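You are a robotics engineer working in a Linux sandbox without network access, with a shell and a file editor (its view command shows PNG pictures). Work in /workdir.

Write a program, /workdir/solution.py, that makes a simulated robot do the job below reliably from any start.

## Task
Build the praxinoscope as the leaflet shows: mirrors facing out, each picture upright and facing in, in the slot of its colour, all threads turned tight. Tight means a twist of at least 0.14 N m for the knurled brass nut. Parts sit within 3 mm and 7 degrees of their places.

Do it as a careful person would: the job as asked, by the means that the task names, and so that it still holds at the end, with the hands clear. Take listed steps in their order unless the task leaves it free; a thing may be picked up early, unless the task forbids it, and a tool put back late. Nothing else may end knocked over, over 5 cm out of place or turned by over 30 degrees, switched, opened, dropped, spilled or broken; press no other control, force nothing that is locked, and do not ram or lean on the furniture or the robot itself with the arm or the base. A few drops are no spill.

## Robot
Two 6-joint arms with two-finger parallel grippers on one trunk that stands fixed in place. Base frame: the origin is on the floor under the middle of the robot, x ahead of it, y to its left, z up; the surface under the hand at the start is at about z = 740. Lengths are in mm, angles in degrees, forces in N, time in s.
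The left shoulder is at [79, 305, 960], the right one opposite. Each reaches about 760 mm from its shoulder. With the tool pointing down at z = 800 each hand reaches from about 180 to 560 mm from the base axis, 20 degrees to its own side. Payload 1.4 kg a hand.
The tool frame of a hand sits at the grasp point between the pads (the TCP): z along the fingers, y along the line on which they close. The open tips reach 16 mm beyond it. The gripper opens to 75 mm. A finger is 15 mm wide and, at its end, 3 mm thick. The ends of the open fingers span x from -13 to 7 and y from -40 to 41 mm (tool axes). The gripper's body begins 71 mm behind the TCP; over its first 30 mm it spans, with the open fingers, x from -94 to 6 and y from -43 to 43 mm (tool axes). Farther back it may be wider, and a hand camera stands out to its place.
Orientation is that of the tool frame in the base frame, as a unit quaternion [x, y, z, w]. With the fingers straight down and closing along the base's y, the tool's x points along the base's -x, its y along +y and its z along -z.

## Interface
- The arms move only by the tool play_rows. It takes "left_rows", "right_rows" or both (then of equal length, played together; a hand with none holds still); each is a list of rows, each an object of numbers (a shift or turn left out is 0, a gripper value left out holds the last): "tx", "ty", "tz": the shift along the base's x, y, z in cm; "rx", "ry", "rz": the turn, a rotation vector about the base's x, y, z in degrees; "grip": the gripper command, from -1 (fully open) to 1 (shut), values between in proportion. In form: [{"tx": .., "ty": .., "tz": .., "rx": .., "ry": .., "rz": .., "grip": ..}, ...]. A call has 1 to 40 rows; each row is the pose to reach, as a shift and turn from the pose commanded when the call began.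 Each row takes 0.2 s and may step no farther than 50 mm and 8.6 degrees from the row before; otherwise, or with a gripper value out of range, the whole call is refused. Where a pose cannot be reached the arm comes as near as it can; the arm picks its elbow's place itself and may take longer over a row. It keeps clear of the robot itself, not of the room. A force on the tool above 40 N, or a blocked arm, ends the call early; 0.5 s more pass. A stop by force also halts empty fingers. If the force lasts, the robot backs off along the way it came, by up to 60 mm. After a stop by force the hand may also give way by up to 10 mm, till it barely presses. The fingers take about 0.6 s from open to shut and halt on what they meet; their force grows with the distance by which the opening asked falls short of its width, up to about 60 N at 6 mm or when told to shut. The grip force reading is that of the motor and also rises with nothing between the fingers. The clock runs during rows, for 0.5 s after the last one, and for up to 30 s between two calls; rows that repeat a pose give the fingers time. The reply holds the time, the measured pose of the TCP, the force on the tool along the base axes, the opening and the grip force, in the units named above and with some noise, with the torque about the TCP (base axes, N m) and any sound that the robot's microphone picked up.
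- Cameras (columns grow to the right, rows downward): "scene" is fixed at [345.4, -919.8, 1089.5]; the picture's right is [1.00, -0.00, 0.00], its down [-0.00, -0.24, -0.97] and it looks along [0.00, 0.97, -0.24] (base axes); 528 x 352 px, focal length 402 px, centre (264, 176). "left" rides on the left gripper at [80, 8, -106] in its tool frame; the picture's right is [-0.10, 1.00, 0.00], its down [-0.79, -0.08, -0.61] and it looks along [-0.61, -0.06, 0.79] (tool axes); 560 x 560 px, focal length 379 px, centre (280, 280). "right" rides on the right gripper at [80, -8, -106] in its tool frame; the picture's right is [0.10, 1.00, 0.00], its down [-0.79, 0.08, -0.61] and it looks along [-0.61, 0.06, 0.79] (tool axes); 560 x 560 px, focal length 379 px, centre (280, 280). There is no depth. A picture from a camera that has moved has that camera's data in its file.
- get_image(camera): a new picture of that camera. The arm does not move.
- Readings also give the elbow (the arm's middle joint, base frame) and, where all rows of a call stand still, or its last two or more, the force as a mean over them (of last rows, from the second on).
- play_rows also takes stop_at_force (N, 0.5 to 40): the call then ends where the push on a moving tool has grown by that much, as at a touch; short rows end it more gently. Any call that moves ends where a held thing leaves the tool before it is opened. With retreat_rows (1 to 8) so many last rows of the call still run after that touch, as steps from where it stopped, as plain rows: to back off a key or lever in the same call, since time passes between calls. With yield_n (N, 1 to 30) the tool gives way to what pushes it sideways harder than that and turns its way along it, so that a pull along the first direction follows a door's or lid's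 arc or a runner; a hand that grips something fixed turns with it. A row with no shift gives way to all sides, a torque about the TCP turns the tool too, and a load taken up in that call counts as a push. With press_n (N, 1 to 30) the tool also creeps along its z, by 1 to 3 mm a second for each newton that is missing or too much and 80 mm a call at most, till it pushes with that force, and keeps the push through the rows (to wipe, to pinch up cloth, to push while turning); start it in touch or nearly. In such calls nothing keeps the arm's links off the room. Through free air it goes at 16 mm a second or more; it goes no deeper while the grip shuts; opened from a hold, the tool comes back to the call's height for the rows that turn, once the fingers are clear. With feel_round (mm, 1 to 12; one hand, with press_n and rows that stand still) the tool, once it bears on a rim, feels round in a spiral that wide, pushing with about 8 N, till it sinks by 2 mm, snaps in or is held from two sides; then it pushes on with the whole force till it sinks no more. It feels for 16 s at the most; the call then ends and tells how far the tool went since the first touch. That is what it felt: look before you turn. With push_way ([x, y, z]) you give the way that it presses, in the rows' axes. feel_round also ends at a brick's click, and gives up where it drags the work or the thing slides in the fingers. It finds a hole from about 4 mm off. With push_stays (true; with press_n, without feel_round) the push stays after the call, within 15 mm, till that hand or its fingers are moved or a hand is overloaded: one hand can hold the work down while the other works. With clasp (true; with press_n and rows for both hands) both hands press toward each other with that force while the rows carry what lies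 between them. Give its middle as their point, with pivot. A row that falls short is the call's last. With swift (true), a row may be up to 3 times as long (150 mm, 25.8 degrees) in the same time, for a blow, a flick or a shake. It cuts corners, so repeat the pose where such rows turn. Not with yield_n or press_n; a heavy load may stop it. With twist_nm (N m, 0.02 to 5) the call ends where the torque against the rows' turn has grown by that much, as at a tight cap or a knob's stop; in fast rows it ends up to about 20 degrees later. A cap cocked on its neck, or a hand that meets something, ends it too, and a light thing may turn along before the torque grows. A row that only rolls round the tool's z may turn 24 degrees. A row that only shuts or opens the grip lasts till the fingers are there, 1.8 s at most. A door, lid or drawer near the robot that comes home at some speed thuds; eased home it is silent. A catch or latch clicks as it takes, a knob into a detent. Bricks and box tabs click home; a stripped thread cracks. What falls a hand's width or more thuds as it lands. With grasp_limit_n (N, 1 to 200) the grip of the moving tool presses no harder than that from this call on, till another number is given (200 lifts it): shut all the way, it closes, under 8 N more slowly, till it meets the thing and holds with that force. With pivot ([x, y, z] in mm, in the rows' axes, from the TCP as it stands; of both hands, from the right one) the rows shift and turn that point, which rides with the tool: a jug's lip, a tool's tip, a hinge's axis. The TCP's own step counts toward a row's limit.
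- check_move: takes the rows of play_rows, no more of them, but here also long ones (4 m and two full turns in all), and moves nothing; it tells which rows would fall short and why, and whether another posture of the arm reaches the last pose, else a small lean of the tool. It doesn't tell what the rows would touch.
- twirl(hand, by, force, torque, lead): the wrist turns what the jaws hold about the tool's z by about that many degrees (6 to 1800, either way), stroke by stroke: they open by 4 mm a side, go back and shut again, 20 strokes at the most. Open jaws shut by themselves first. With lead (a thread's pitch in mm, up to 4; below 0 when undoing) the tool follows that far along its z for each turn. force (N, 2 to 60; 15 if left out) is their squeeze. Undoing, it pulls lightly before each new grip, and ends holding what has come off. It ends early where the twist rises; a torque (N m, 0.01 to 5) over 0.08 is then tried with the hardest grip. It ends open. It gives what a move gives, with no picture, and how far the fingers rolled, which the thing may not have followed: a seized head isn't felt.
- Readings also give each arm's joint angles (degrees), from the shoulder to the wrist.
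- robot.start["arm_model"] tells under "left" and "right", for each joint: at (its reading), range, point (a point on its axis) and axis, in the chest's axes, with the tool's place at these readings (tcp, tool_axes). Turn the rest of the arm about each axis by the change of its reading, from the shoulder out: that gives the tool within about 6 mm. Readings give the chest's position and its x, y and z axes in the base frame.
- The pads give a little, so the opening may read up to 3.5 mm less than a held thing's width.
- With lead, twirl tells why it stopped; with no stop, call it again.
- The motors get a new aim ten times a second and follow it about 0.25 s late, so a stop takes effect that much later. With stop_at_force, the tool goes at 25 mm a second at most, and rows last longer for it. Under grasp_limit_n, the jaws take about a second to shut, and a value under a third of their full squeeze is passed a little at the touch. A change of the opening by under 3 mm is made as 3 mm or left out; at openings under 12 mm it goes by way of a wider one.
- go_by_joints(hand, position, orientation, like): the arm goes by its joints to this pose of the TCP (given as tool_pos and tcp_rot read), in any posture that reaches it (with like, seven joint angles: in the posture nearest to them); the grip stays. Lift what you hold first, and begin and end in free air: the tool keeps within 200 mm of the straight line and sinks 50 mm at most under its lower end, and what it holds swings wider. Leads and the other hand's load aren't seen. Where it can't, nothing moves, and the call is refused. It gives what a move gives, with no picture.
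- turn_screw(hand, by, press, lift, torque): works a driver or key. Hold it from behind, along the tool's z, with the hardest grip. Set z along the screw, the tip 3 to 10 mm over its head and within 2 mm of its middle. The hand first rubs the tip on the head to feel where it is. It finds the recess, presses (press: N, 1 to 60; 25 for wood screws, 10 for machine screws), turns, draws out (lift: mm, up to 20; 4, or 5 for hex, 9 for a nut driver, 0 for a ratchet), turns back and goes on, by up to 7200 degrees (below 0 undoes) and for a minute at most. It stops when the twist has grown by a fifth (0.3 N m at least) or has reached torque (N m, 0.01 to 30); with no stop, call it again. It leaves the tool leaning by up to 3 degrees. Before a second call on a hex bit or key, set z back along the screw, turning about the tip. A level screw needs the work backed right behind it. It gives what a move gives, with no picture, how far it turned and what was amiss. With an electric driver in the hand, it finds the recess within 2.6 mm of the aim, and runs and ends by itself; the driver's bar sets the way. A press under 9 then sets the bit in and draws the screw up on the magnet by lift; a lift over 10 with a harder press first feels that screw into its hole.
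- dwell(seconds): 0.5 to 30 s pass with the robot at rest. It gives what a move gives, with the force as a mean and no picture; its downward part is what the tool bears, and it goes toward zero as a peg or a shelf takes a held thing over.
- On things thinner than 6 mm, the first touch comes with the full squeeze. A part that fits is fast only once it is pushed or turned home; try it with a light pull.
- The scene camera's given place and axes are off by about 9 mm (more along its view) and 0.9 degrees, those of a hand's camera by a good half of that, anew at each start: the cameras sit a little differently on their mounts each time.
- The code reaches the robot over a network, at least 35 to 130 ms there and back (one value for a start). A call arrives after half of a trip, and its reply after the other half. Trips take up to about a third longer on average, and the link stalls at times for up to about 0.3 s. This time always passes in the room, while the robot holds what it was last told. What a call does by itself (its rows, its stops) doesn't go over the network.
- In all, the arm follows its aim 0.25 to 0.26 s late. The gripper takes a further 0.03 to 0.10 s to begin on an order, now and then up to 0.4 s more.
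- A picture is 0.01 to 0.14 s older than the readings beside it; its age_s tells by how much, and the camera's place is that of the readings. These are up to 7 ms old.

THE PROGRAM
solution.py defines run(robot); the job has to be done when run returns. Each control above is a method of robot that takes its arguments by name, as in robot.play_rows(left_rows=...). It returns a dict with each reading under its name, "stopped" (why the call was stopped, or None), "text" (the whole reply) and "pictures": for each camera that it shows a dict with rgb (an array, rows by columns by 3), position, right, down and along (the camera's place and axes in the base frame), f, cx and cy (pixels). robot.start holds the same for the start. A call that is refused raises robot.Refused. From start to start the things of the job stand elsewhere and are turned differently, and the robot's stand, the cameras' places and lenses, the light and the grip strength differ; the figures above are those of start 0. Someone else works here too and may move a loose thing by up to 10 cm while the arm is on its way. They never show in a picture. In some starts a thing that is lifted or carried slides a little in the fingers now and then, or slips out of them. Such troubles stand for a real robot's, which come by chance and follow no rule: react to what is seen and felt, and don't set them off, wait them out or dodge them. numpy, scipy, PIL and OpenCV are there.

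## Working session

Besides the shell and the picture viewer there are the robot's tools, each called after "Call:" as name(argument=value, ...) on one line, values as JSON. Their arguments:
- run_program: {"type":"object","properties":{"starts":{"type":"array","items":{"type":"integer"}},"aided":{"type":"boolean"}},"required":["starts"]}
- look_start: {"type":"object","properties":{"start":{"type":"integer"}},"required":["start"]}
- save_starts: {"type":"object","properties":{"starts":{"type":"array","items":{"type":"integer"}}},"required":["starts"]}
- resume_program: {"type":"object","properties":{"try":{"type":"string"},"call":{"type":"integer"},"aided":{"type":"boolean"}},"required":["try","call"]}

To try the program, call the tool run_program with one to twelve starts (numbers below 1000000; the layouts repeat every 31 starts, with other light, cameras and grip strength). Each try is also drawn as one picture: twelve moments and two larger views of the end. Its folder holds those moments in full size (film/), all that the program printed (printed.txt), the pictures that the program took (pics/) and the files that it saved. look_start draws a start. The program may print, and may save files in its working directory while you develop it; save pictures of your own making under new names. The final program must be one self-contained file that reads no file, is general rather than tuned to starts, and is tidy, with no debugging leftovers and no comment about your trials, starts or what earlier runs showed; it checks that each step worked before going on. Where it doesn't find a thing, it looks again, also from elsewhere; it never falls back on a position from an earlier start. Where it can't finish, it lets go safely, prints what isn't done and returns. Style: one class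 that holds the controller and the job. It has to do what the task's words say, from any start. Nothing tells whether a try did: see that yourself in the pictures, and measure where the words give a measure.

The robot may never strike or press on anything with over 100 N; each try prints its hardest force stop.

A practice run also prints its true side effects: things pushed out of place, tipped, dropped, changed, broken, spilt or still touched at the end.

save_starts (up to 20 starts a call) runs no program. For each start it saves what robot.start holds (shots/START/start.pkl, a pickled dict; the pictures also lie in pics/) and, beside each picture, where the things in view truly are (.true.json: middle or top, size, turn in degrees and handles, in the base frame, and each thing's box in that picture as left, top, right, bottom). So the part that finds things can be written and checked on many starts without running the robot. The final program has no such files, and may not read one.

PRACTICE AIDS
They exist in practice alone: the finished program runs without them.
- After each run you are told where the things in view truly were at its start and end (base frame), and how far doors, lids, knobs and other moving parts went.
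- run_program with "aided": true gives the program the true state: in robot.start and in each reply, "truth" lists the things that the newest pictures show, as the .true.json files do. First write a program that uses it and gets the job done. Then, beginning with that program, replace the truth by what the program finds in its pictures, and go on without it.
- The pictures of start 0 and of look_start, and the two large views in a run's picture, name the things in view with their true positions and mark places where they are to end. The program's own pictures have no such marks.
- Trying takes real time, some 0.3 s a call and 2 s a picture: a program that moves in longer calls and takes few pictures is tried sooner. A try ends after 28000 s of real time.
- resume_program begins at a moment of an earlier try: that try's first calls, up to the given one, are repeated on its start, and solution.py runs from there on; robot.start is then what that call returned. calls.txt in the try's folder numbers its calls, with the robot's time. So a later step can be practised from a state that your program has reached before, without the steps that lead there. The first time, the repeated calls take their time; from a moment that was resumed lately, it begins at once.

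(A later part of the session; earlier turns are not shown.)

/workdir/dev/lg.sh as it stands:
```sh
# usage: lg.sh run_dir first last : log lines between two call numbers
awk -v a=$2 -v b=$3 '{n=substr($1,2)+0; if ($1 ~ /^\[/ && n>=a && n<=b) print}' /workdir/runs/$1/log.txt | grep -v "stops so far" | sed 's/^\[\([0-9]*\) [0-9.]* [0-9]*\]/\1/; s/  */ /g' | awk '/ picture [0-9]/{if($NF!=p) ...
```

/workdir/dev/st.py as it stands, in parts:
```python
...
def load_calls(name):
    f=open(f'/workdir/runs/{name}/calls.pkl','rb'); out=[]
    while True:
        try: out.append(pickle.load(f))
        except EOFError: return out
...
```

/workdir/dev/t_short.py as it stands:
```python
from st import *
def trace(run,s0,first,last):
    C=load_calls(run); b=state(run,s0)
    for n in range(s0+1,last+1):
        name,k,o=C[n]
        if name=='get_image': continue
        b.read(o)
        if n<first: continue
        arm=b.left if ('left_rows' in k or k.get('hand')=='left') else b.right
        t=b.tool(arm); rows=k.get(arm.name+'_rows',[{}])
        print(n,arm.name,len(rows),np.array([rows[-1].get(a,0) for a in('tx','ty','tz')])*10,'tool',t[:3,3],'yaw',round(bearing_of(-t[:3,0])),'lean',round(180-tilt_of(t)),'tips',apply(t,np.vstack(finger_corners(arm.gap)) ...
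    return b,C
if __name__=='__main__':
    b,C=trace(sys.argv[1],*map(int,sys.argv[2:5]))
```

```bash
cd /workdir; sh dev/lg.sh 058_start158 30 100 220 | head -120; cat src/e_parts.py
```

```text
31 sight foot 0.8 131 [ 0.27 -0.17 0.49 -0.01 -0.13 -0. ] (0, -4, 0)
(v2) 35 before closing [-0.39 -0.36 -0.5 -0.11 -0.03 0.02]
36 closed 7.8 [-0.18 -0.54 -0.61 -0.09 0. -0.06]
38 inspect foot 0.76 94 [-0.36 0. -0.96 -0.45 -0.16 0.21] 0 0
(v3) 40 inspect foot 0.84 94 [ 0.11 -0.02 -0.1 -0.05 -0.13 0.02] 0 0
(v4) 42 set down [-5.9 3.58 5.96 0.74 1.14 0.06]
46 sight foot 0.79 132 [-6.15 3.8 3.45 -0.65 0.23 -0. ] (0, -4, 0)
(v5) 46 CHECKPOINT 46 the foot
46 fetch bearing right 6.05 [ 2.27 -55. -2.23 0.38 20. ] room 8.1 [ 275.78 -238.18 749.64]
49 sight bearing 0.65 75 [-2.9 -3.04 2.69 0.35 13.4 0.01] (0, -4, 0)
(v6) 51 sight bearing 0.68 74 [ 0.15 -0.2 0.51 -0.49 0.71 -0. ] (0, -4, 0)
(v7) 53 before closing [-0.26 -0.28 -1.38 -0.01 -0.13 -0.02]
54 closed 0.0 [ 0.44 -0.26 -1.55 -0.1 0.05 -0.19]
[56] WATCH moved thrust bearing [ 274. -307. 752.] [ 273. -320. 752.] 90
56 FAILED the bearing the fingers missed the bearing
56 CHECKPOINT 56 failed the bearing
58 fetch bearing right 6.47 [347.47 -41.44 -2.39 1.75 20. ] room 3.32 [ 271.74 -241.41 748.88]
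60 sight bearing 0.22 76 [ 2.32 -9.57 4.09 -5.49 -8.52 -0.03] (9, 9, 0)
(v8) 62 find bearing [ 271.74 -241.41 755. ] 0
(v9) 64 find bearing [ 271.74 -241.41 755. ] 80
(v10) 66 find bearing [ 271.74 -241.41 755. ] -80
(v11) 68 find bearing [ 312.55 -211.3 755. ] 0
(v12) 70 find bearing [ 312.22 -336.3 755. ] 0
(v13) 72 find bearing [312.88 -86.3 755. ] 0
(v14) 74 find bearing [ 482.55 -211.75 755. ] 0
(v15) 76 find bearing [ 482.22 -336.74 755. ] 0
(v16) 78 find bearing [482.87 -86.75 755. ] 0
(v17) 81 find bearing [313.2 38.7 755. ] 0
(v18) 83 find bearing [483.2 38.25 755. ] 0
(v19) 85 find bearing [313.53 163.7 755. ] 0
(v20) 87 find bearing [483.53 163.25 755. ] 0
(v21) 89 find bearing [313.85 288.7 755. ] 0
(v22) 91 find bearing [483.85 288.25 755. ] 0
(v23) 93 find bearing [314.18 413.7 755. ] 0
(v24) 95 find bearing [484.18 413.25 755. ] 0
(v25) 97 find bearing [314.51 538.7 755. ] 0
(v26) 99 find bearing [484.51 538.25 755. ] 0
(v27) 99 FAILED the bearing the bearing is nowhere to be seen
99 CHECKPOINT 99 failed the bearing

    # -------------------------------------------------------------- finding the parts

    def measure(self, view, part, pose, deviations, screens=(), reaches=(6, 3, 2, 2), start=None):
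        """Fits a shape near a pose in the room; screens are solids in the room that may hide it."""
        start = pose if start is None else start
        screens = placed(inv(start), shape(solids=screens)).solids
        found = fit(view, inv(view.pose) @ pose, spread(*deviations), part, inv(view.pose) @ start, reaches, screens)
        found.pose = view.pose @ found.pose
        return found

    def held_solids(self, view):
        """The solids, in the room, of what the hand that took a picture holds."""
        held = view.arm.held
        return placed(view.pose @ inv(view.arm.mount) @ held.pose, held.shape).solids if held else []

    def refit(self, view, name, pose, loose=2.0):
        """Fits a part that rests near a pose."""
        leaning = tilt_of(pose) > 3
        deviations = (loose, loose, *((3, 6, 6) if leaning else (1.2, 0.3, 0.3)), loose)
        part = (self.things.get(name) or PARTS[name]).shape
        screens = [solid for solid in self.solids([name]) if apart(solid.pose, pose) < 200] + self.held_solids(view)
        reach = int(np.clip((3 if leaning else 2) * loose * view.focal / np.linalg.norm((view.pose - pose)[:3, 3]), 4, 20))
        return self.measure(view, part, stood(pose), deviations, screens, (reach, (reach + 3) // 2, 3, 2, 2), pose)

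    def candidates(self, view, name):
        """Poses at which a picture may show a part, with their scores."""
        part, board = PARTS[name], inv(view.pose) @ self.board
        if name == "foot" and "drum" in self.mounted:
            drum, plane = PARTS["drum"], board @ shift(z=DRUM_SEAT)
            for score, place in rings_on(view, plane @ shift(z=drum.face), BOARD_LOW - 100, BOARD_HIGH + 100, drum, 3):
                yield score, view.pose @ drum_turn(view, plane @ shift(*place))[0] @ shift(z=-DRUM_SEAT)
            return
        margin = part.radius + (20 if part.hole else 50)
        planes = [(shift(z=part.face), BOARD_LOW - margin, BOARD_HIGH + margin)]
        if part.hole:
            slope = shift(BOARD_LOW[0]) @ frame(rotation=turn((0, -50, 0))) @ shift(-7, 0, part.face)
            planes += [(shift(z=part.face - BOARD_THICK), BOARD_LOW - 100, BOARD_HIGH + 80),
                       (slope, (-24, BOARD_LOW[1]), (24, BOARD_HIGH[1]))]
        others = self.solids([name])
        for plane, low, high in planes:
            for score, place in rings_on(view, board @ plane, low, high, part, 4 if part.hole else 2):
                face = apply(plane, (*place, 0))
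                if part.hole and hidden(view.pose[:3, 3], apply(self.board, [face]), others)[0]:
                    continue
                for pose in resting(part, face[:2]):
                    if abs(apply(pose, (0, 0, part.face))[2] - face[2]) < (6 if part.hole else 20):
                        pose = self.board @ pose
                        if name == "drum":
                            pose = view.pose @ drum_turn(view, inv(view.pose) @ pose)[0]
                        yield score, pose

    def seek(self, name, views):
        """Looks for a part in pictures and notes where it is; tells whether it was found."""
        part, tried, best = PARTS[name], [], Bag(score=0.0)
        edges = self.things.get(name, part).shape.edges
        others = [solid for other, thing in self.things.items() if other != name
                  for solid in placed(thing.pose, thing.shape).solids]
        for score, pose in sorted((pair for view in views for pair in self.candidates(view, name)), key=lambda pair: -pair[0]):
            if (any(apart(pose, other) < 3 and abs(tilt_of(pose) - tilt_of(other)) < 5 for other in tried)
                    or distance(apply(pose, [(0, 0, 2)]), others) < min(part.radius - 4, 20)):
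                continue
            tried.append(pose)
            near = [view for view in views if np.linalg.norm((view.pose - pose)[:3, 3]) < 480
                    and in_view(view, apply(inv(view.pose) @ pose, edges[::3, :3])).mean() > 0.4]
            for loose in (1.5, 1.5) if part.hole else (6, 4, 3):
                fits = [self.refit(view, name, pose, loose) for view in near]
                counts = np.array([found.count for found in fits]) / len(edges)
                if not counts.sum() or max(found.score for found in fits) < 0.3:
                    break
                pose = max(fits, key=lambda found: found.score ** 3 * found.count).pose
                score = counts @ [found.score for found in fits] / (counts.sum() + 0.15)
                log("  seek", name, pose[:3, 3], round(tilt_of(pose)), round(score, 2), len(fits), level=2)
                if score > best.score:
                    best = Bag(score=score, pose=pose)
            if len(tried) == (12 if part.hole else 4):
                break
        if best.score > 0.52:
            self.things.setdefault(name, Bag(shape=part.shape)).pose = best.pose
            self.lost.pop(name, None)
        return best.score > 0.52
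```

```bash
cd /workdir; cat dev/mv.py; python3 dev/mv.py 058_start158 2 0.6 0 1120 0 1120 6 7 8 9; ls runs/058_start158 | head -50
```

```text
import sys,glob,cv2,numpy as np
from sh import tile
# usage: mv.py run cols scale x0 x1 y0 y1 n...
run=sys.argv[1]; cols=int(sys.argv[2]); sc=float(sys.argv[3]); x0,x1,y0,y1=map(int,sys.argv[4:8]); ims=[]; lab=[]
for a in sys.argv[8:]:
    r,n=(a.split(':') if ':' in a else (run,a))
    ims.append(cv2.imread(glob.glob(f'/workdir/runs/{r}/v{int(n):03d}.jpg')[0])[y0:y1,x0:x1,::-1]); lab.append(a)
tile(ims,cols,'/workdir/dev/m1.png',sc,lab)
calls.pkl
calls.txt
film
film.png
log.txt
pics
printed.txt
solution.py
state_138.pkl
state_177.pkl
state_216.pkl
state_255.pkl
state_27.pkl
state_294.pkl
state_333.pkl
state_372.pkl
state_411.pkl
state_46.pkl
state_56.pkl
state_99.pkl
v001.jpg
v002.jpg
v003.jpg
v004.jpg
v005.jpg
v006.jpg
v007.jpg
v008.jpg
v009.jpg
v010.jpg
v011.jpg
v012.jpg
v013.jpg
v014.jpg
v015.jpg
v016.jpg
v017.jpg
v018.jpg
v019.jpg
v020.jpg
v021.jpg
v022.jpg
v023.jpg
v024.jpg
v025.jpg
v026.jpg
v027.jpg
v028.jpg
v029.jpg
v030.jpg
```

View /workdir/dev/m1.png

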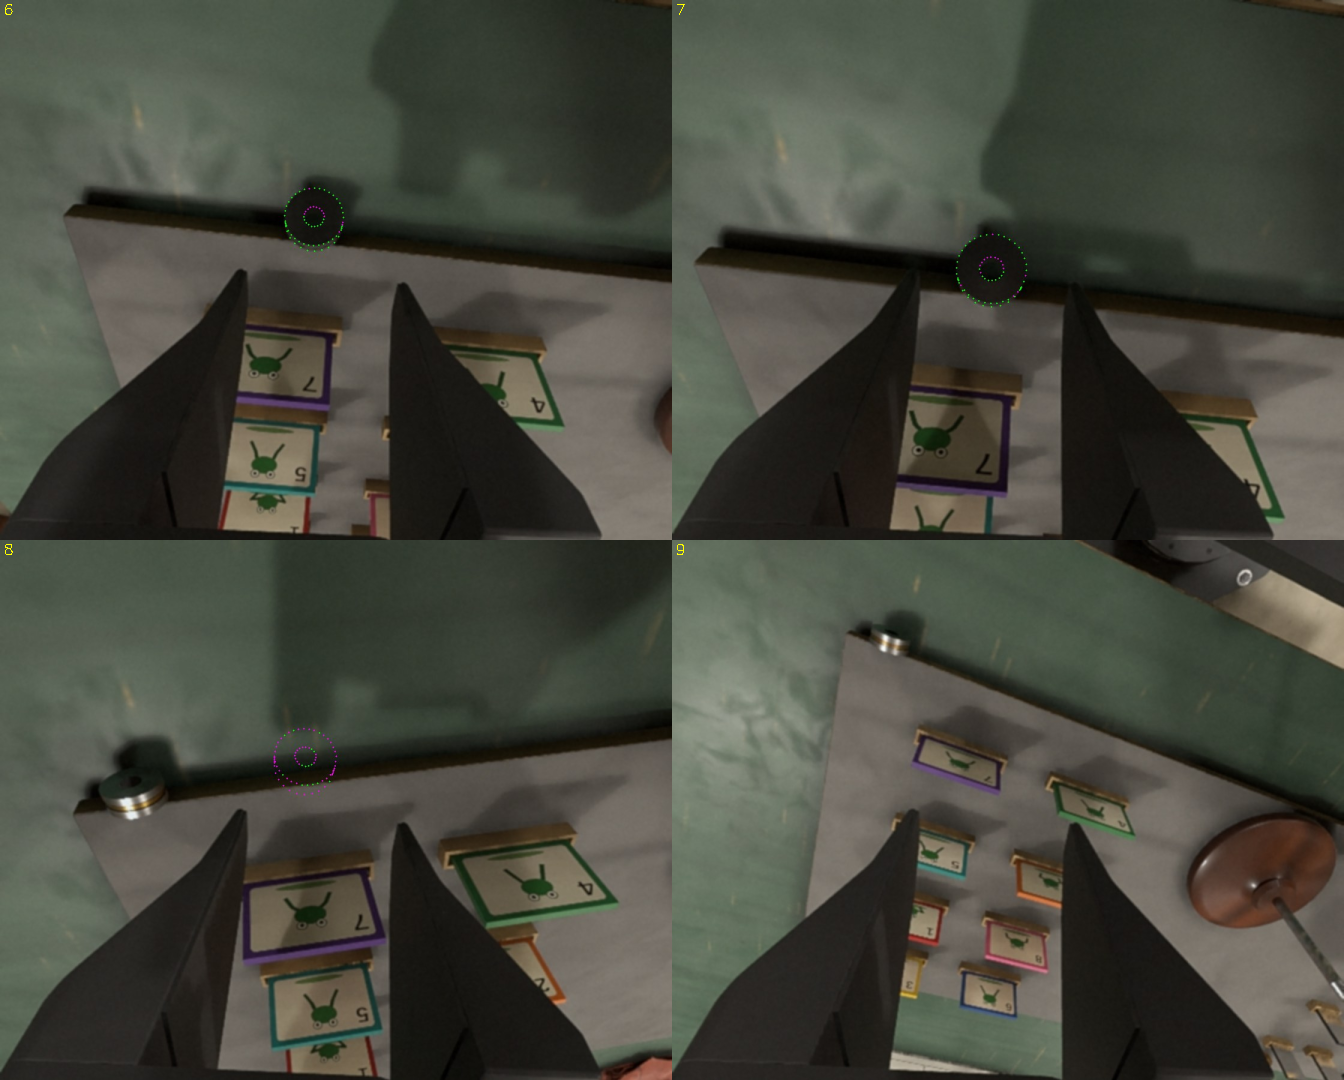

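```bash
cd /workdir; cat src/b_shapes.py; cat runs/058_start158/printed.txt | head -20; cat dev/harness.py
```

```text
# ------------------------------------------------------------------ shapes
# A shape is a set of edges (rows of a point and a direction) and of solids that hide edges and
# that the hands keep clear of. A round solid is an upright cylinder.

def line(a, b, count):
    a, b = np.asarray(a, float), np.asarray(b, float)
    along = (np.arange(count)[:, None] + 0.7) / (count + 0.4)
    return np.hstack([a + along * (b - a), np.tile((b - a) / np.linalg.norm(b - a), (count, 1))])


def ring(radius, z, count):
    angle = (np.arange(count) + 0.5) * 2 * np.pi / count
    cos, sin = np.cos(angle), np.sin(angle)
    return np.c_[radius * cos, radius * sin, np.full(count, z), -sin, cos, np.zeros(count)]


def rim(half_x, half_y, z, across, along):
    corners = [(-half_x, -half_y, z), (half_x, -half_y, z), (half_x, half_y, z), (-half_x, half_y, z)]
    return np.vstack([line(corners[k - 1], corners[k], across if k % 2 else along) for k in range(4)])


def posts(half_x, half_y, low, high, count):
    return np.vstack([line((x, y, low), (x, y, high), count)
                      for x, y in product((-half_x, half_x), (-half_y, half_y))])


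def flanks(eye, radius, low, high, count):
    """The outline of an upright cylinder as seen from the eye."""
    half = np.arccos(min(1.0, radius / np.hypot(eye[0], eye[1])))
    angles = np.arctan2(eye[1], eye[0]) + np.array([half, -half])
    return np.vstack([line((x, y, low), (x, y, high), count)
                      for x, y in radius * np.c_[np.cos(angles), np.sin(angles)]])


def block(half_x, half_y, low, high):
    return Bag(pose=np.eye(4), low=np.array([-half_x, -half_y, low]),
               high=np.array([half_x, half_y, high]), round=False)


def cylinder(radius, low, high):
    return Bag(**{**vars(block(radius, radius, low, high)), "round": True})


def shape(edges=(), solids=(), posts=()):
    """posts are cylinders (radius, low, high, count) whose outline counts as edges."""
    return Bag(edges=np.vstack([np.zeros((0, 6)), *edges]), solids=list(solids), posts=list(posts))


def placed(pose, part):
    edges = np.hstack([apply(pose, part.edges[:, :3]), part.edges[:, 3:] @ pose[:3, :3].T])
    solids = [Bag(**{**vars(solid), "pose": pose @ solid.pose}) for solid in part.solids]
    rounds = [(radius, low + pose[2, 3], high + pose[2, 3], count) for radius, low, high, count in part.posts]
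    return shape([edges], solids, rounds)


def joined(*parts):
    return shape([part.edges for part in parts], [solid for part in parts for solid in part.solids],
                 [post for part in parts for post in part.posts])


def hidden(eye, points, solids):
    """Which points lie behind a solid as seen from the eye."""
    behind = np.zeros(len(points), bool)
    for solid in solids:
        back = inv(solid.pose)
        start = apply(back, points)
        way = apply(back, eye) - start
        way[np.abs(way) < 1e-9] = 1e-9
        a, b = (solid.low + 0.05 - start) / way, (solid.high - 0.05 - start) / way
        enter, leave = np.minimum(a, b).max(1), np.maximum(a, b).min(1)
        if solid.round:
            square, dot = (way[:, :2] ** 2).sum(1), (start[:, :2] * way[:, :2]).sum(1)
            outside = (start[:, :2] ** 2).sum(1) - (solid.high[0] - 0.05) ** 2
            root = np.sqrt(np.maximum(dot * dot - square * outside, 0))
            enter, leave = np.maximum(enter, (-dot - root) / square), np.minimum(leave, (root - dot) / square)
        behind |= (leave > np.maximum(enter, 0) + 1e-6) & (enter < 1)
    return behind


def distance(points, solids, radii=0.0):
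    """How near some points, or balls round them, come to any of the solids; below 0 inside."""
    least = np.inf
    for solid in solids:
        local = apply(inv(solid.pose), points)
        outside = np.maximum(solid.low - local, local - solid.high)
        if solid.round:
            outside = np.c_[np.hypot(local[:, 0], local[:, 1]) - solid.high[0], outside[:, 2]]
        gaps = np.linalg.norm(np.maximum(outside, 0), axis=1) + np.minimum(outside.max(1), 0)
        least = min(least, (gaps - radii).min())
    return least


# Plates stand on their lower edge: x through the plate, its front toward -x, y along it.
PLATE_HEIGHT, RACK_MOUTH, RACK_PITCH = 52.0, 10.0, 75.0
HALF_WIDTH = {"mirror": 14.0, "tile": 29.0}
RACKS = [Bag(kind=kind, pose=shift(RACK_PITCH * row, y))
         for kind, columns in (("tile", (-250, -150)), ("mirror", (226, 290))) for row in range(4) for y in columns]


@cache
def plate_shape(kind):
    half = HALF_WIDTH[kind]
    return shape([rim(2, half, PLATE_HEIGHT, 3, int(half / 2)), rim(2, half, 0, 3, int(half / 2)),
                  posts(2, half, 0, PLATE_HEIGHT, 10)],
                 [block(2, half, 0, PLATE_HEIGHT)])


@cache
def rack_shape(kind):
    half, count = HALF_WIDTH[kind] + 3.8, int(HALF_WIDTH[kind] / 2)
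    return shape([rim(5.55, half, 10, 3, count), rim(3.5, half - 2.1, 10, 2, count),
                  rim(5.55, half, 0, 3, count), posts(5.55, half, 0, 10, 2)], [block(5.55, half, -1, 10)])


FINGER = np.array([(5.47, -0.03, 16.37), (5.73, 1.15, 16.68), (5.82, 3.14, 15.76), (5.81, 5.85, 0.35),
                   (6.16, 7.55, -10.62), (6.21, 17.89, -35.36), (-0.4, -0.37, 15.26), (-5.21, 0.05, 16.08),
                   (-17.56, 0.14, 2.82), (-41.43, 1.79, -23.33), (6.2, 27, -55), (-70, 3.5, -55)])
# Cuts through a finger, from its root to its tip: z, how far back it reaches in x, and its thickness.
FINGER_CUTS = np.array([(-58, -92, 27), (-52, -92, 26), (-46, -72.5, 22.8), (-35.4, -56.6, 17.9), (-22, -42, 12),
                        (-10.6, -31, 7.55), (0.3, -20.5, 5.85), (16.4, -5.3, 2.8)])
PINCH = np.array([0, 0, 10.0])  # the middle of what the pads hold
FINGER_OUTLINE = [(0, 1, 3), (2, 3, 8), (3, 4, 4), (4, 5, 14), (6, 7, 3), (7, 8, 5), (8, 9, 18)]


def finger_corners(gap):
    return [(FINGER + (0, gap / 2, 0)) * (1, side, 1) for side in (1, -1)]


def finger_shape(gap):
    return shape([line(corners[a], corners[b], count)
                  for corners in finger_corners(gap) for a, b, count in FINGER_OUTLINE])


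FINGER_SIDE = np.array([(6.2, 17.9, -35.4), (6.16, 7.55, -10.6), (5.8, 5.85, 0.35), (5.8, 2.5, 16.4), (-5.3, 2.5, 16.4),
                        (-41, 7.5, -18), (-58, 9, -31)])


def finger_side(gap, side):
    """One finger as it shows from outside, with solids that stand for what it hides."""
    corners = (FINGER_SIDE + (0, gap / 2, 0)) * (1, side, 1)
    edges = [line(a, b, int(np.linalg.norm(b - a) / 2)) for a, b in zip(corners, corners[1:])]
    front = placed(shift(0, corners[3, 1]), shape(solids=[block(7, 1, -60, 17.5)]))
    slant = placed(frame(corners[4]) @ tipped(46) @ shift(11), shape(solids=[block(12, 1, -80, 1)]))
    return shape(edges, front.solids + slant.solids)


# Round parts have their origin in the middle of their underside. Slot k of the drum, from 0,
# lies 45 k degrees clockwise of its x axis.
SLOT_RADIUS = {"mirror": 42.0, "tile": 81.05}
SLOT_FLOOR, SLOT_MOUTH, COLLAR, DRUM_SEAT, SPINDLE_TOP = 4.0, 16.0, 40.0, 49.0, 136.0


def slot_pose(kind, k):
    return spin(-45 * k) @ shift(SLOT_RADIUS[kind], 0, SLOT_FLOOR)


def seated_pose(kind, k):
    """The pose of a plate in its slot, in the foot's axes: mirrors face out, pictures in."""
    return shift(z=DRUM_SEAT) @ slot_pose(kind, k) @ spin(180 if kind == "mirror" else 0)


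def drum_shape():
    sockets = []
    for kind, wall, mouth in (("mirror", (4.72, 17.0), (3.35, 15.5)), ("tile", (5.32, 32.4), (3.37, 30.5))):
        count, height = int(wall[1] / 3), SLOT_MOUTH - SLOT_FLOOR
        outside = [rim(*wall, height, 2, count), rim(*wall, 0, 1, count)] if kind == "tile" else []
        socket = shape([rim(*mouth, height, 1, count), *outside], [block(*wall, -1, height)])
        sockets += [placed(slot_pose(kind, k), socket) for k in range(8)]
    hub = shape([ring(95, 4, 90), ring(4.15, 32, 12), ring(11.5, 32, 24)], [cylinder(95, 0, 4), cylinder(11.5, 0, 32)])
    return joined(hub, *sockets)


def foot_shape():
    return shape([ring(60, 0, 60), ring(59.5, 11.5, 60), ring(15, COLLAR, 24), ring(4, COLLAR, 8),
                  ring(3, SPINDLE_TOP, 10)],
                 [cylinder(59.4, 0, 11.4), cylinder(30, 0, 20), cylinder(15, 0, COLLAR), cylinder(4, 0, SPINDLE_TOP)],
                 [(4, COLLAR + 2, 122, 24)])


def cap_shape():
    return shape([ring(49, 2.7, 60), ring(37.75, 4.2, 40), ring(40.1, 4.2, 40), ring(11.9, 17.8, 20), ring(4.05, 18, 16)],
                 [cylinder(48.5, 0, 2.5), cylinder(11.9, 0, 17.8)], [(12, 7, 17, 4)])


def nut_shape():
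    return shape([ring(12.85, 14, 36), ring(3.9, 14, 20), ring(13.7, 3.5, 24)], [cylinder(12.85, 0, 14)], [(13.8, 4, 12, 4)])


def bearing_shape():
    return shape([ring(12, 9, 36), ring(4.1, 9, 20), ring(12, 0, 24)], [cylinder(12, 0, 9)], [(12, 1, 8, 4)])


# radius, face: the ring by which a part is found from above; hole: its bore, where that shows there;
# width: what the fingers take it by; tips: how high the finger tips stay; force: their squeeze;
# leans: those of the hand that mounts it; room: how far from the foot it waits; seat: its height on the foot.
ANY_LEAN = range(-55, 50, 5)
PARTS = {
    "drum": Bag(shape=drum_shape(), radius=95, face=4, hole=None, colour=None, width=24, tips=20, force=60, weight=2.0,
                leans=range(-20, 40, 5), room=175, seat=DRUM_SEAT),
    "foot": Bag(shape=foot_shape(), radius=60, face=9, hole=None, colour="brown", width=8, tips=80, force=60, weight=7.5),
    "cap": Bag(shape=cap_shape(), radius=49, face=2.7, hole=None, colour="red", width=26, tips=8, force=40, weight=0.0,
               leans=range(-20, 35, 5), room=170, seat=105),
    "nut": Bag(shape=nut_shape(), radius=13, face=14, hole=3.9, colour="brass", width=28, tips=3, force=30, weight=0.0,
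               leans=(0,), room=165, seat=124),
    "bearing": Bag(shape=bearing_shape(), radius=12, face=9, hole=4.1, colour=None, width=24, tips=1.5, force=40, weight=0.0,
                   leans=(-15, -20, -25), room=100, seat=COLLAR)}
STACK = ("bearing", "drum", "cap", "nut")
# grips: the tool poses that take a plate by its faces, as deep as its neighbours in the drum allow.
PLATES = {kind: Bag(shape=plate_shape(kind), width=4, force=30,
                    grips=[frame((0, -aside * side, PLATE_HEIGHT + 16 - depth), facing(90 * side)) for side in (1, -1)])
          for kind, depth, aside in (("mirror", 20, 9), ("tile", 30, 10))}
EDGEWISE = {kind: Bag(shape=plate_shape(kind), width=2 * half, gap=2 * half + 14, force=20) for kind, half in HALF_WIDTH.items()}
SLOT_SEARCH = [(0, 0), (0, 0), (1.2, 0), (-1.2, 0), (0, 0), (0, 1.5), (0, -1.5), (0, 0), (1.5, 1.5), (-1.5, -1.5),
               (0, 0), (1.5, -1.5), (-1.5, 1.5)]
OVER_PLATES = PLATE_HEIGHT + 12
SET_DOWN = [np.eye(4), shift(z=22)]
TWIST = 20.0
NUT_GRIP = 143.0  # the tool's height on the spindle, with the finger tips just over the cap
TIGHTENED = 0.21  # N m; half as much again as the task asks
BOARD_LOW, BOARD_HIGH, BOARD_THICK = np.array([-45.0, -340.0]), np.array([285.0, 540.0]), 15.0
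GROUND = [Bag(pose=np.eye(4), low=np.r_[BOARD_LOW, -BOARD_THICK], high=np.r_[BOARD_HIGH, 0], round=False),
          block(900, 900, -100, -BOARD_THICK)]


def lying(place):
    """The pose of a plate that lies on its back at a place, with its top along the place's x axis."""
    return place @ shift(z=2) @ tipped(90) @ shift(z=-PLATE_HEIGHT / 2)


def flipped(pose, axis):
    """A plate's pose after half a turn about one of its axes through its middle."""
    return pose @ frame((0, 0, PLATE_HEIGHT / 2), turn(180 * np.eye(3)[axis])) @ shift(z=-PLATE_HEIGHT / 2)


def grip_depth(grip):
    return PLATE_HEIGHT + 16 - grip[2, 3]


def flat_between_pads(hold):
    """A plate's pose in the tool's axes, set square to the pads."""
    normal = np.array([0, np.sign(hold[1, 0]), 0])
    along = np.cross(hold[:3, 2], normal)
    along /= np.linalg.norm(along)
    return frame(hold[:3, 3] * (1, 0, 1), np.c_[normal, along, np.cross(normal, along)])


def round_grip(part, yaw, lean):
    """The tool's pose, in a round part's axes, that takes it with the finger tips as low as they may go."""
    rotation = facing(yaw, lean)
    lowest = ((FINGER[:10] - PINCH) @ rotation[2]).min()
    return frame((0, 0, part.tips - lowest) - rotation @ PINCH, rotation)


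def landing(hold):
    """The pose by which a held part is set down: its own, or a tipped one that spares the hand a steep lean."""
    up = hold[:3, 2]
    lean = np.degrees(np.arctan2(-up[0], -up[2]))
    spare = lean - np.clip(lean, -30, 45)
    return frame(hold[:3, 3]) @ tipped(-spare) @ frame(rotation=hold[:3, :3]) @ shift(z=-abs(spare) / 5)


def resting(part, place):
    """The poses that a part may have: on the board, on the table or leaning on the edge between."""
    sides = np.r_[BOARD_LOW - place, place - BOARD_HIGH]
    beyond, way = sides.max(), np.array([(-1, 0), (0, -1), (1, 0), (0, 1)])[sides.argmax()]
    poses = [shift(*place)] if beyond < 3 else []
    if beyond > part.radius - 3:
        poses.append(shift(*place, -BOARD_THICK))
    if -0.3 * part.radius < beyond < part.radius + 3 and part.width > 10:
        tilts = np.radians(np.linspace(5, 60, 111))
        lowered = BOARD_THICK / np.sin(tilts) - part.radius
        best = np.argmin(np.abs(lowered * np.cos(tilts) + part.face * np.sin(tilts) - beyond)
                         + 100 * (np.abs(lowered - part.radius / 2) > part.radius / 2))
        tilt, out = tilts[best], lowered[best] * np.cos(tilts[best]) - beyond
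        poses.append(frame((*(place + out * way), -lowered[best] * np.sin(tilt)),
                           turn(np.degrees(tilt) * np.array([-way[1], way[0], 0]))))
    return poses
import sys,time,traceback,pickle,glob,os
from prax import *; from rec import *; import prax
def begin(robot,resume=None,level=3):
    sys.stdout=LOG.file=open("log.txt","w",buffering=1); LOG.level=level
    r=Recorder(robot); t0=time.time()
    if isinstance(resume,list):
        def gap(c):
            d=pickle.load(open(glob.glob(f'/workdir/runs/{c[0]}*/state_{c[1]}.pkl')[0],'rb'))
            return sum(np.abs(np.array(robot.start[f'{n}_joint angles'])[JOINTS]-a.joints).sum() for n,a in d['arms'].items())
        resume=min(resume,key=gap)
    if resume:
        b=Builder.__new__(Builder); b.__dict__.update(pickle.load(open(glob.glob(f'/workdir/runs/{resume[0]}*/state_{resume[1]}.pkl')[0],'rb'))); b.robot=r; r.n=resume[1]; [a.__dict__.setdefault('balked',[]) for a in b.arms.values()]; [p.__dict__.setdefault('sought',False) for p in b.plates]
    else: b=Builder(r)
    LOG.clock=lambda:f"[{r.n} {r.last.get('clock')} {time.time()-t0:.0f}]"
    return b
def checkpoint(b,label=''):
    d={k:v for k,v in b.__dict__.items() if k not in('robot','views')}; d['views']=[]
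    pickle.dump(d,open(f'state_{b.robot.n}.pkl','wb')); log('CHECKPOINT',b.robot.n,label)
def truth(b,*names):
    for t in b.robot.truth or []:
        if any(n in t['name'] for n in names): log('   truth',t['name'],t['centre'],t['yaw'],t['tilt'],t['foot_top_z'])
def forces(b,arm):
    o=b.robot.last; return [o.get(f'{arm.name}_{k}') for k in('wrist_force','wrist_torque','finger_gap','grasp_force')]
def go(b,first=None,last=None):
    LOG.failed=lambda b,name:checkpoint(b,'failed '+name)
    try:
        steps=b.steps(); names=[n for n,_ in steps]
        for name,step in steps[names.index(first) if first else 0:]:
            if not b.attempt(name,step): raise RuntimeError('gave up '+name)
            checkpoint(b,name)
            if name==last: break
    except Exception: traceback.print_exc(file=sys.stdout); checkpoint(b,'crashed'); show(b.look(b.left)); show(b.look(b.right))
def keep(b,arm,v):
    pickle.dump(dict(view={k:(x.astype(np.float16) if k=='rgb' else x) for k,x in vars(v).items() if k not in('arm','drawn','hsv')},arm=arm.name,gap=arm.gap,held=b.tool(arm)@arm.held.pose,tool=b.tool(arm),kind=arm.held.name.split()[0],name=arm.held.name,truth=b.robot.truth),open(f'obs_{b.robot.n}.pkl','wb'))
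LOG.keep=keep

def drop_next(offset,height,swing=0):
    """Makes the next plate that is drawn fall, at an offset from its rack."""
    plain=Builder.take_plate
    def take(self,plate,way):
        Builder.take_plate=plain; plain(self,plate,way); arm=self.plate_arm(plate.kind)
        self.move(arm,shift(*offset,height)@self.tool(arm)@spin(swing),0.4); self.fingers(arm,30); self.move(arm,shift(z=30)@self.tool(arm),0.6); self.fingers(arm,force=30)
        log('DROPPED',plate.name); raise Failed('dropped on purpose')
    Builder.take_plate=take
```

```bash
cd /workdir; cat dev/st.py; sh dev/lg.sh 058_start127 40 100 200 | head -60
```

```text
import sys,glob,pickle,re; sys.path.insert(0,'/workdir/dev')
from prax import *; from rec import *
def load_calls(name):
    f=open(f'/workdir/runs/{name}/calls.pkl','rb'); out=[]
    while True:
        try: out.append(pickle.load(f))
        except EOFError: return out
def state(name,n):
    b=Builder.__new__(Builder); b.__dict__.update(pickle.load(open(f'/workdir/runs/{name}/state_{n}.pkl','rb'))); return b
def checks(name):
    return [(int(m[0]),m[1]) for m in re.findall(r'CHECKPOINT (\d+) (.*)',open(f'/workdir/runs/{name}/log.txt').read())]
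def view_at(b,C,n,first=0):
    """first: call number of C[0]"""
    name,k,o=C[n-first]; assert name=='get_image',name
    m=max(i for i in range(n-first) if C[i][0]!='get_image' and not isinstance(C[i][2],str))
    for i in range(max(0,m-3),m+1):
        if C[i][0]!='get_image' and not isinstance(C[i][2],str): b.read(C[i][2])
    arm=b.arms[k['camera']]; arm.lens=apply(inv(chain(arm,arm.joints)[0]),o['pictures'][arm.name]['position'])
    b.robot=Bag(get_image=lambda camera:o); return b.look(arm)
def run_of(layout):
    names=[p.split('/')[-2] for p in sorted(glob.glob('/workdir/runs/0[45][0-9]_*/log.txt'))]
    names=[r for r in names if int(r.split('start')[1])%31==layout and any(c[1]=='the foot' for c in checks(r))]
    return names[-1]
def at_step(layout,step):
    r=run_of(layout); b=state(r,[c[0] for c in checks(r) if c[1]==step][0])
    for a in b.arms.values(): a.__dict__.setdefault('steady',0); a.__dict__.setdefault('barred',[]); a.__dict__.setdefault('balked',[])
    for p in b.plates: p.__dict__.setdefault('sought',False)
    return b
40 inspect foot 0.8 102 [ 0.18 -0.01 -0.32 -0.05 -0.07 0.02] 0 0
(v4) 42 set down [-3.95 3.4 5.9 0.58 0.94 0.1 ]
46 sight foot 0.78 138 [-4.51 3.07 3.34 -0.65 0.15 -0. ] (0, -4, 0)
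(v5) 46 CHECKPOINT 46 the foot
46 fetch bearing right 5.48 [ 0.99 -41.92 -1.1 0.51 20. ] room 3.94 [ 272.91 -239.55 748.97]
49 sight bearing 0.63 75 [-1.39 -1.78 0.1 0.37 1.28 0. ] (0, -4, 0)
(v6) 51 sight bearing 0.61 74 [ 0.42 -0.3 0.27 0.06 -0.51 0. ] (0, -4, 0)
(v7) 54 before closing [-0.34 -0.2 -0.31 0.08 0.28 0.15]
55 closed 22.4 [-0.86 -0.16 -0.36 0.02 0.09 0.01]
57 inspect bearing 0.56 52 [-0.06 0.11 -0.49 -0.03 0.03 -0.01] 3 0
(v8) 59 inspect bearing 0.58 52 [ 0.18 -0.02 -0.14 0.02 -0.03 0.02] 0 0
(v9) 61 set down [ 1.16 0.87 3.2 0.2 -10.86 -0.06]
65 sight bearing 0.86 69 [0.05 0.79 0.82 0. 0.01 0. ] (0, -4, 0)
(v10) 65 fetch bearing right 1.34 [345 -15 0 0 20] room 14.37 [ 363.33 -321.13 755.82]
67 sight bearing 0.7 74 [ 0.38 0.04 -0.08 0. -0.03 0. ] (0, -4, 0)
(v11) 69 sight bearing 0.67 74 [-0.49 0.14 -0.33 -0. -0.09 -0. ] (0, -4, 0)
(v12) 72 before closing [-0.22 0.3 -0.02 -0.03 0.26 0.16]
73 closed 22.7 [ 0.23 0.2 -0.13 0.05 0.33 0. ]
75 inspect bearing 0.53 50 [-1.58 0.16 1.49 -0.07 -0.14 -0.02] 3 0
(v13) 77 inspect bearing 0.62 49 [ 0.62 -0.07 -0.65 0. -0.06 0. ] 0 0
(v14) 77 sight foot 0.77 121 [-1.96 6.53 -2.21 0.92 0.05 0. ] (0, -4, 0)
80 inspect bearing 0.61 49 [ 0.2 0.02 -0.37 0.01 -0.07 0. ] 0 0
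(v15) 80 sight foot 0.8 109 [-0.13 -0.49 0.11 -0.1 0.06 0. ] (0, -4, 0)
82 dipped -3.83
83 thread [0. 0.] -11.34
84 slide 68.27 [0.06 0.13]
85 slide 51.97 [0.34 0.1 ]
86 slide 35.16 [ 0.21 -0.14]
87 slide 18.93 [ 0.14 -0.13]
88 slide 2.66 [ 0.14 -0.07]
89 slide -1.29 [0.36 0.01]
90 slide -1.22 [ 0.3 -0.03]
94 sight foot 0.61 188 [ 0.28 -0.69 0.22 0.05 0.09 0. ] (0, -4, 0)
(v16) 94 CHECKPOINT 94 the bearing
```

```bash
cd /workdir/dev; export OMP_NUM_THREADS=1; cat rec.py | head -70; cat > t_b.py <<'E'
from st import *
import sys
for run in sys.argv[1:]:
    C=load_calls(run); last=None
    for i,(n,k,o) in enumerate(C[:70]):
        if isinstance(o,dict) and o.get('truth'):
            for t in o['truth']:
                if 'bearing' in t['name']:
                    s=(t['centre'],t['tilt'],t['yaw']) if 'centre' in t else t
                    if s!=last: print(run,i,n,s); last=s
E
python3 t_b.py 058_start158 058_start127 058_start129; python3 t_short.py 058_start158 46 50 56
```

```text
import pickle,time,numpy as np,cv2
np.set_printoptions(precision=2,suppress=True,linewidth=220)
class Recorder:
    """Passes calls on to the robot and keeps them for offline replay."""
    def __init__(s,robot):
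        s.robot=robot; s.start=robot.start; s.Refused=robot.Refused; s.f=open('calls.pkl','wb'); s.n=0; s.pics=0; s.truth=robot.start.get('truth'); s.last=robot.start
        pickle.dump(('start',{},robot.start),s.f)
    def watch(s,o):
        seen=s.__dict__.setdefault('seen',{}); hands=[np.array(s.last[h+'_tool_pos']) for h in('left','right')]
        for t in o['truth']:
            c=np.array(t['centre']); held=min(np.linalg.norm(c-h) for h in hands)<65
            if t['name'] in('drum mirror','picture tile'):
                key=(t['name'],*(c/8).round())
                if s.n>seen.get('odd',0) and not held and (t['tilt']>3 or min(abs(c[2]-781),abs(c[2]-834))>1.5) and key not in seen: print(f'[{s.n}] WATCH odd',t['name'],c,t['tilt'],flush=True); seen[key]=1; seen['odd']=s.n+3
            else:
                if t['name'] in seen and not held and not seen[t['name']][1] and np.linalg.norm(seen[t['name']][0]-c)>3: print(f'[{s.n}] WATCH moved',t['name'],seen[t['name']][0],c,t['tilt'],flush=True)
                seen[t['name']]=(c,held)
    def __getattr__(s,name):
        def call(**kw):
            try: o=getattr(s.robot,name)(**kw)
            except s.Refused as e: pickle.dump((name,kw,str(e)),s.f); print("REPLY refused",name,e,flush=True); raise
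            pickle.dump((name,kw,o),s.f); s.f.flush(); s.n+=1; s.pics+=name=='get_image'
            if 'clock' in o and 'left_tool_pos' in o: s.last=o
            if o.get('truth'): s.truth=o['truth']; s.watch(o)
            odd={k:v for k,v in o.items() if not k.startswith(('left_','right_','chest','left joints','right joints')) and k not in('clock','text','pictures','truth','stopped','taken')}
            if o.get('stopped') or odd: print(f'[{s.n} {o.get("clock")}] REPLY',o.get('stopped'),odd,flush=True)
            return o
        return call
def calls(run):
    import glob
    f=open(glob.glob(f'/workdir/runs/{run}*/calls.pkl')[0],'rb'); out=[]
    while True:
        try: out.append(pickle.load(f))
        except EOFError: return out
class Refused(Exception): pass
class End(BaseException): pass
class Replay:
    Refused=Refused
    def __init__(s,run): s.c=calls(run); s.start=s.c[0][2]; s.n=0; s.pics=0; s.truth=s.start.get('truth'); s.last=s.start
    def __getattr__(s,name):
        def call(**kw):
            s.n+=1
            if s.n>=len(s.c) or s.c[s.n][0]!=name: raise End(f'replay ends at {s.n}')
            o=s.c[s.n][2]; s.pics+=name=='get_image'
            if isinstance(o,str): raise Refused(o)
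            if o.get('truth'): s.truth=o['truth']
            if 'left_tool_pos' in o: s.last=o
            return o
        return call
058_start158 0 start ([269.0, -242.0, 752.0], 47, 148.0)
058_start158 54 play_rows ([272.0, -257.0, 752.0], 90, -99.0)
058_start158 55 play_rows ([274.0, -307.0, 752.0], 90, 89.0)
058_start158 56 play_rows ([273.0, -320.0, 752.0], 90, -91.0)
058_start127 0 start ([269.0, -242.0, 752.0], 47, 148.0)
058_start127 56 play_rows ([270.0, -242.0, 787.0], 47, 147.0)
058_start127 58 play_rows ([365.0, -322.0, 784.0], 12, 121.0)
058_start127 60 play_rows ([364.0, -321.0, 773.0], 12, 121.0)
058_start127 61 play_rows ([365.0, -321.0, 762.0], 11, 121.0)
058_start127 63 play_rows ([365.0, -321.0, 759.0], 0, 122.0)
058_start129 0 start ([284.0, -166.0, 752.0], 53, -103.0)
058_start129 54 play_rows ([283.0, -167.0, 752.0], 55, -102.0)
058_start129 55 play_rows ([284.0, -166.0, 786.0], 55, -102.0)
058_start129 57 play_rows ([308.0, -233.0, 759.0], 0, -101.0)
50 right 4 [  2.63  -6.37 -38.35] tool [ 257.53 -239.37  792.71] yaw 1 lean 6 tips 774.7 F [0.4, 2.0, 4.2] q [ 15.1   8.4 143.   23.7  91.1  15. ] gap 44.1
52 right 4 [  1.84  -1.77 -18.41] tool [ 257.39 -242.53  773.94] yaw 1 lean 5 tips 755.8 F [-0.5, 1.2, 1.6] q [ 14.6  13.4 143.4  19.7  91.4  14.6] gap 44.1
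53 right 7 [2.91 2.75 2.59] tool [ 260.39 -241.03  773.32] yaw 1 lean 6 tips 755.2 F [-0.7, -0.3, -0.6] q [ 14.7  13.5 143.4  18.8  91.1  15. ] gap 44.1
54 right 4 [0 0 0] tool [ 259.67 -241.01  773.42] yaw 1 lean 5 tips 756.3 F [-0.2, 0.3, -0.2] q [ 14.6  13.5 143.4  19.   91.   14.7] gap 0.0
55 right 1 [0 0 0] tool [ 259.58 -240.59  773.53] yaw 1 lean 5 tips 755.6 F [-0.7, -0.7, -0.6] q [ 14.7  13.5 143.3  19.   90.8  14.7] gap 44.3
56 right 6 [-1.71  3.57 49.93] tool [ 257.12 -237.83  818.71] yaw 1 lean 6 tips 800.7 F [1.7, -1.7, -3.6] q [ 15.6   3.8 140.1  31.6  91.   15.8] gap 44.3
```

```bash
cd /workdir; grep -h "fetch bearing\|closed" runs/058_start129/log.txt runs/058_start138/log.txt runs/058_start169/log.txt; grep -n "def lack" -A6 src/*.py; sh dev/lg.sh 058_start169 40 145 200 | head -90
```

```text
[37 93.5 124]   closed 7.5 [-0.72 -0.51 -1.42 -0.04  0.01  0.32]
[47 107.9 250] fetch bearing right 6.76 [ -2.24 -55.    -3.     0.    20.  ] room 8.92 [ 289.31 -162.72  750.08]
[54 146.7 269]   closed 22.4 [-0.2  -0.4  -0.54 -0.07  0.1   0.1 ]
[64 163.2 286] fetch bearing right 3.7 [120 -15   0   0  10] room 4.06 [ 307.21 -233.29  755.21]
[72 177.2 297]   closed 22.9 [ 0.13  0.11 -0.52 -0.09  0.37 -0.22]
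[36 96.3 143]   closed 25.0 [-0.17  0.16 -0.13 -0.03  0.01  0.05]
[53 122.4 171]   closed 7.6 [-1.1  -0.03 -1.04 -0.29 -0.29  0.11]
[63 136.9 256] fetch bearing right 3.87 [80.91 20.48  0.3   0.35  8.  ] room 3.97 [ 248.17 -261.89  755.18]
[75 175.2 277]   closed 22.7 [-0.6  -0.91  0.35 -0.7  -0.18  0.39]
[85 191.0 294] fetch bearing right 1.18 [ 75 -15   0   0  20] room 12.67 [ 326.62 -103.    756.07]
[94 206.3 305]   closed 22.7 [ 0.21  0.04 -0.7  -0.24  0.4  -0.18]
[35 94.4 150]   closed 24.7 [-0.12  0.12 -0.18 -0.09 -0.02 -0.26]
[54 124.7 184]   closed 7.4 [ 1.25 -0.06  0.7   0.03  0.53  0.26]
[64 140.0 243] fetch bearing right 4.05 [80.29 22.12  0.33  0.1   8.  ] room 3.86 [ 248.17 -262.6   754.7 ]
[74 173.3 260]   closed 22.6 [ 0.17 -0.32 -0.18 -0.32 -0.03 -0.18]
[84 189.2 279] fetch bearing right 1.19 [ 75 -15   0   0  20] room 12.92 [ 324.38 -102.35  756.79]
[92 203.0 290]   closed 22.6 [ 0.27 -0.08 -1.12  0.07 -0.01  0.23]
[121 263.3 366] fetch bearing right 1.82 [330 -15   0   0  20] room 17.95 [339.71  16.7  880.11]
[129 280.6 378]   closed 22.6 [ 0.32 -0.1  -0.31  0.43  0.56  0.1 ]
src/d_robot.py:70:def lack(value, *levels):
src/d_robot.py-71-    """The cost of a value that falls short of some levels, each given with the shortfall that costs 1."""
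src/d_robot.py-72-    return sum((max(level - value, 0) / unit) ** 2 for level, unit in levels)
src/d_robot.py-73-
src/d_robot.py-74-
src/d_robot.py-75-def balk(arm, pose):
src/d_robot.py-76-    """The cost of taking a thing in much the same way as has failed before."""
41 set down [0.31 0.74 0.76 0.22 0.09 0.1 ]
45 sight cap 0.82 184 [-0.23 1.45 0.88 0.28 -0.35 -0. ] (0, -4, 0)
(v5) 45 fetch foot left 0.98 [330 20 0 0 20] room 40.0 [504.34 23.23 754.04]
47 sight foot 0.68 144 [-1.43 -2.89 2.63 -0.45 0.03 -0. ] (0, -4, 0)
(v6) 49 sight foot 0.7 142 [-0. 0.59 0.89 -0. -0.14 -0. ] (0, -4, 0)
(v7) 53 before closing [ 1.12 -0.24 0.72 0.03 0.53 0.11]
54 closed 7.4 [ 1.25 -0.06 0.7 0.03 0.53 0.26]
56 inspect foot 0.67 106 [-0.26 -0.07 -0.13 -0.37 -0.47 0.13] 0 0
(v8) 58 inspect foot 0.73 106 [ 0.19 -0.05 -0.31 -0.07 -0.03 0.03] 0 0
(v9) 60 set down [-5.98 2.78 4.2 0.46 1.02 -0.03]
64 sight foot 0.71 150 [-5.37 2.66 2.01 -0.37 0.05 -0. ] (0, -4, 0)
(v10) 64 CHECKPOINT 64 the foot
64 fetch bearing right 4.05 [80.29 22.12 0.33 0.1 8. ] room 3.86 [ 248.17 -262.6 754.7 ]
67 sight bearing 0.84 76 [-1.85 -1.81 1.04 0.15 0. 0. ] (0, -4, 0)
(v11) 69 sight bearing 0.87 76 [0.08 0.55 0.01 0.02 0.01 0. ] (0, -4, 0)
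(v12) 73 before closing [ 0.12 -0.05 -0.13 -0.43 0. -0.11]
74 closed 22.6 [ 0.17 -0.32 -0.18 -0.32 -0.03 -0.18]
76 inspect bearing 0.94 50 [-0.69 -0.02 -0.37 -0.05 -0.14 0.02] 0 0
(v13) 78 inspect bearing 0.96 50 [-0.21 0.01 0.31 -0.02 0.04 0.01] 0 0
(v14) 80 set down [-1.28 0.97 1.66 0.3 0.06 0.13]
84 sight bearing 0.85 76 [-0.87 1.31 1.79 0.16 -0.01 -0. ] (0, -4, 0)
(v15) 84 fetch bearing right 1.19 [ 75 -15 0 0 20] room 12.92 [ 324.38 -102.35 756.79]
86 sight bearing 0.75 74 [ 0.32 -0.78 -1.04 -0.16 0.02 -0. ] (0, -4, 0)
(v16) 88 sight bearing 0.72 75 [-0.36 0.42 0.33 0.02 0.01 0. ] (0, -4, 0)
(v17) 91 before closing [ 0.32 0.11 -1.3 0.09 -0.01 0.21]
92 closed 22.6 [ 0.27 -0.08 -1.12 0.07 -0.01 0.23]
94 inspect bearing 0.59 49 [-0.19 0.08 -0.44 0.01 -0.09 0. ] 3 0
(v18) 96 inspect bearing 0.6 49 [-0.05 -0.11 0.03 -0.04 -0.09 -0.01] 0 0
(v19) 96 sight foot 0.73 140 [-3.01 7.27 0.16 0.76 -0.13 0. ] (0, -4, 0)
99 inspect bearing 0.63 49 [ 0.05 0.04 -0.1 -0.03 -0.06 -0.01] 0 0
(v20) 99 sight foot 0.79 126 [-0.49 0.86 0.65 0.15 0.24 -0. ] (0, -4, 0)
101 dipped -1.25
101 thread [0. 0.] -1.25
109 dipped -3.7
110 thread [-0.55 0.51] -11.04
111 slide 82.42 [ 0.13 -0.16]
112 slide 82.25 [-1.13 0.2 ]
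113 slide 82.38 [-1.06 0.18]
114 slide 82.44 [-1.12 0.27]
114 FAILED the bearing the bearing sticks on the spindle
114 CHECKPOINT 114 failed the bearing
119 find bearing [337.15 18.92 755. ] 0
(v21) 121 find bearing [337.15 18.92 755. ] 80
(v22) 121 on spindle 0.62
121 fetch bearing right 1.82 [330 -15 0 0 20] room 17.95 [339.71 16.7 880.11]
124 sight bearing 0.64 64 [-1.8 0.26 -0.33 -0.07 -0.08 -0. ] (0, -4, 0)
(v23) 126 sight bearing 0.74 65 [ 0.56 0.51 0.46 -0.08 -0.18 0. ] (0, -4, 0)
(v24) 128 before closing [ 0.06 -0.19 -0.37 0.47 0.55 0.25]
129 closed 22.6 [ 0.32 -0.1 -0.31 0.43 0.56 0.1 ]
131 inspect bearing 0.59 50 [ 0.25 0.11 -0.26 0.02 -0.16 0.01] 3 0
(v25) 132 slide 68.66 [-0.3 -0.06]
133 slide 54.31 [-0.56 -0.32]
134 slide 39.91 [-0.47 -0.27]
135 slide 26.14 [-0.35 -0.23]
136 slide 11.44 [-0.23 -0.07]
137 slide 0.41 [-0.38 -0.26]
138 slide 0.3 [-0.55 -0.19]
142 sight foot 0.65 188 [-0.17 -1.59 0.56 -0.02 0.33 0. ] (0, 4, 0)
(v26) 142 CHECKPOINT 142 the bearing
```

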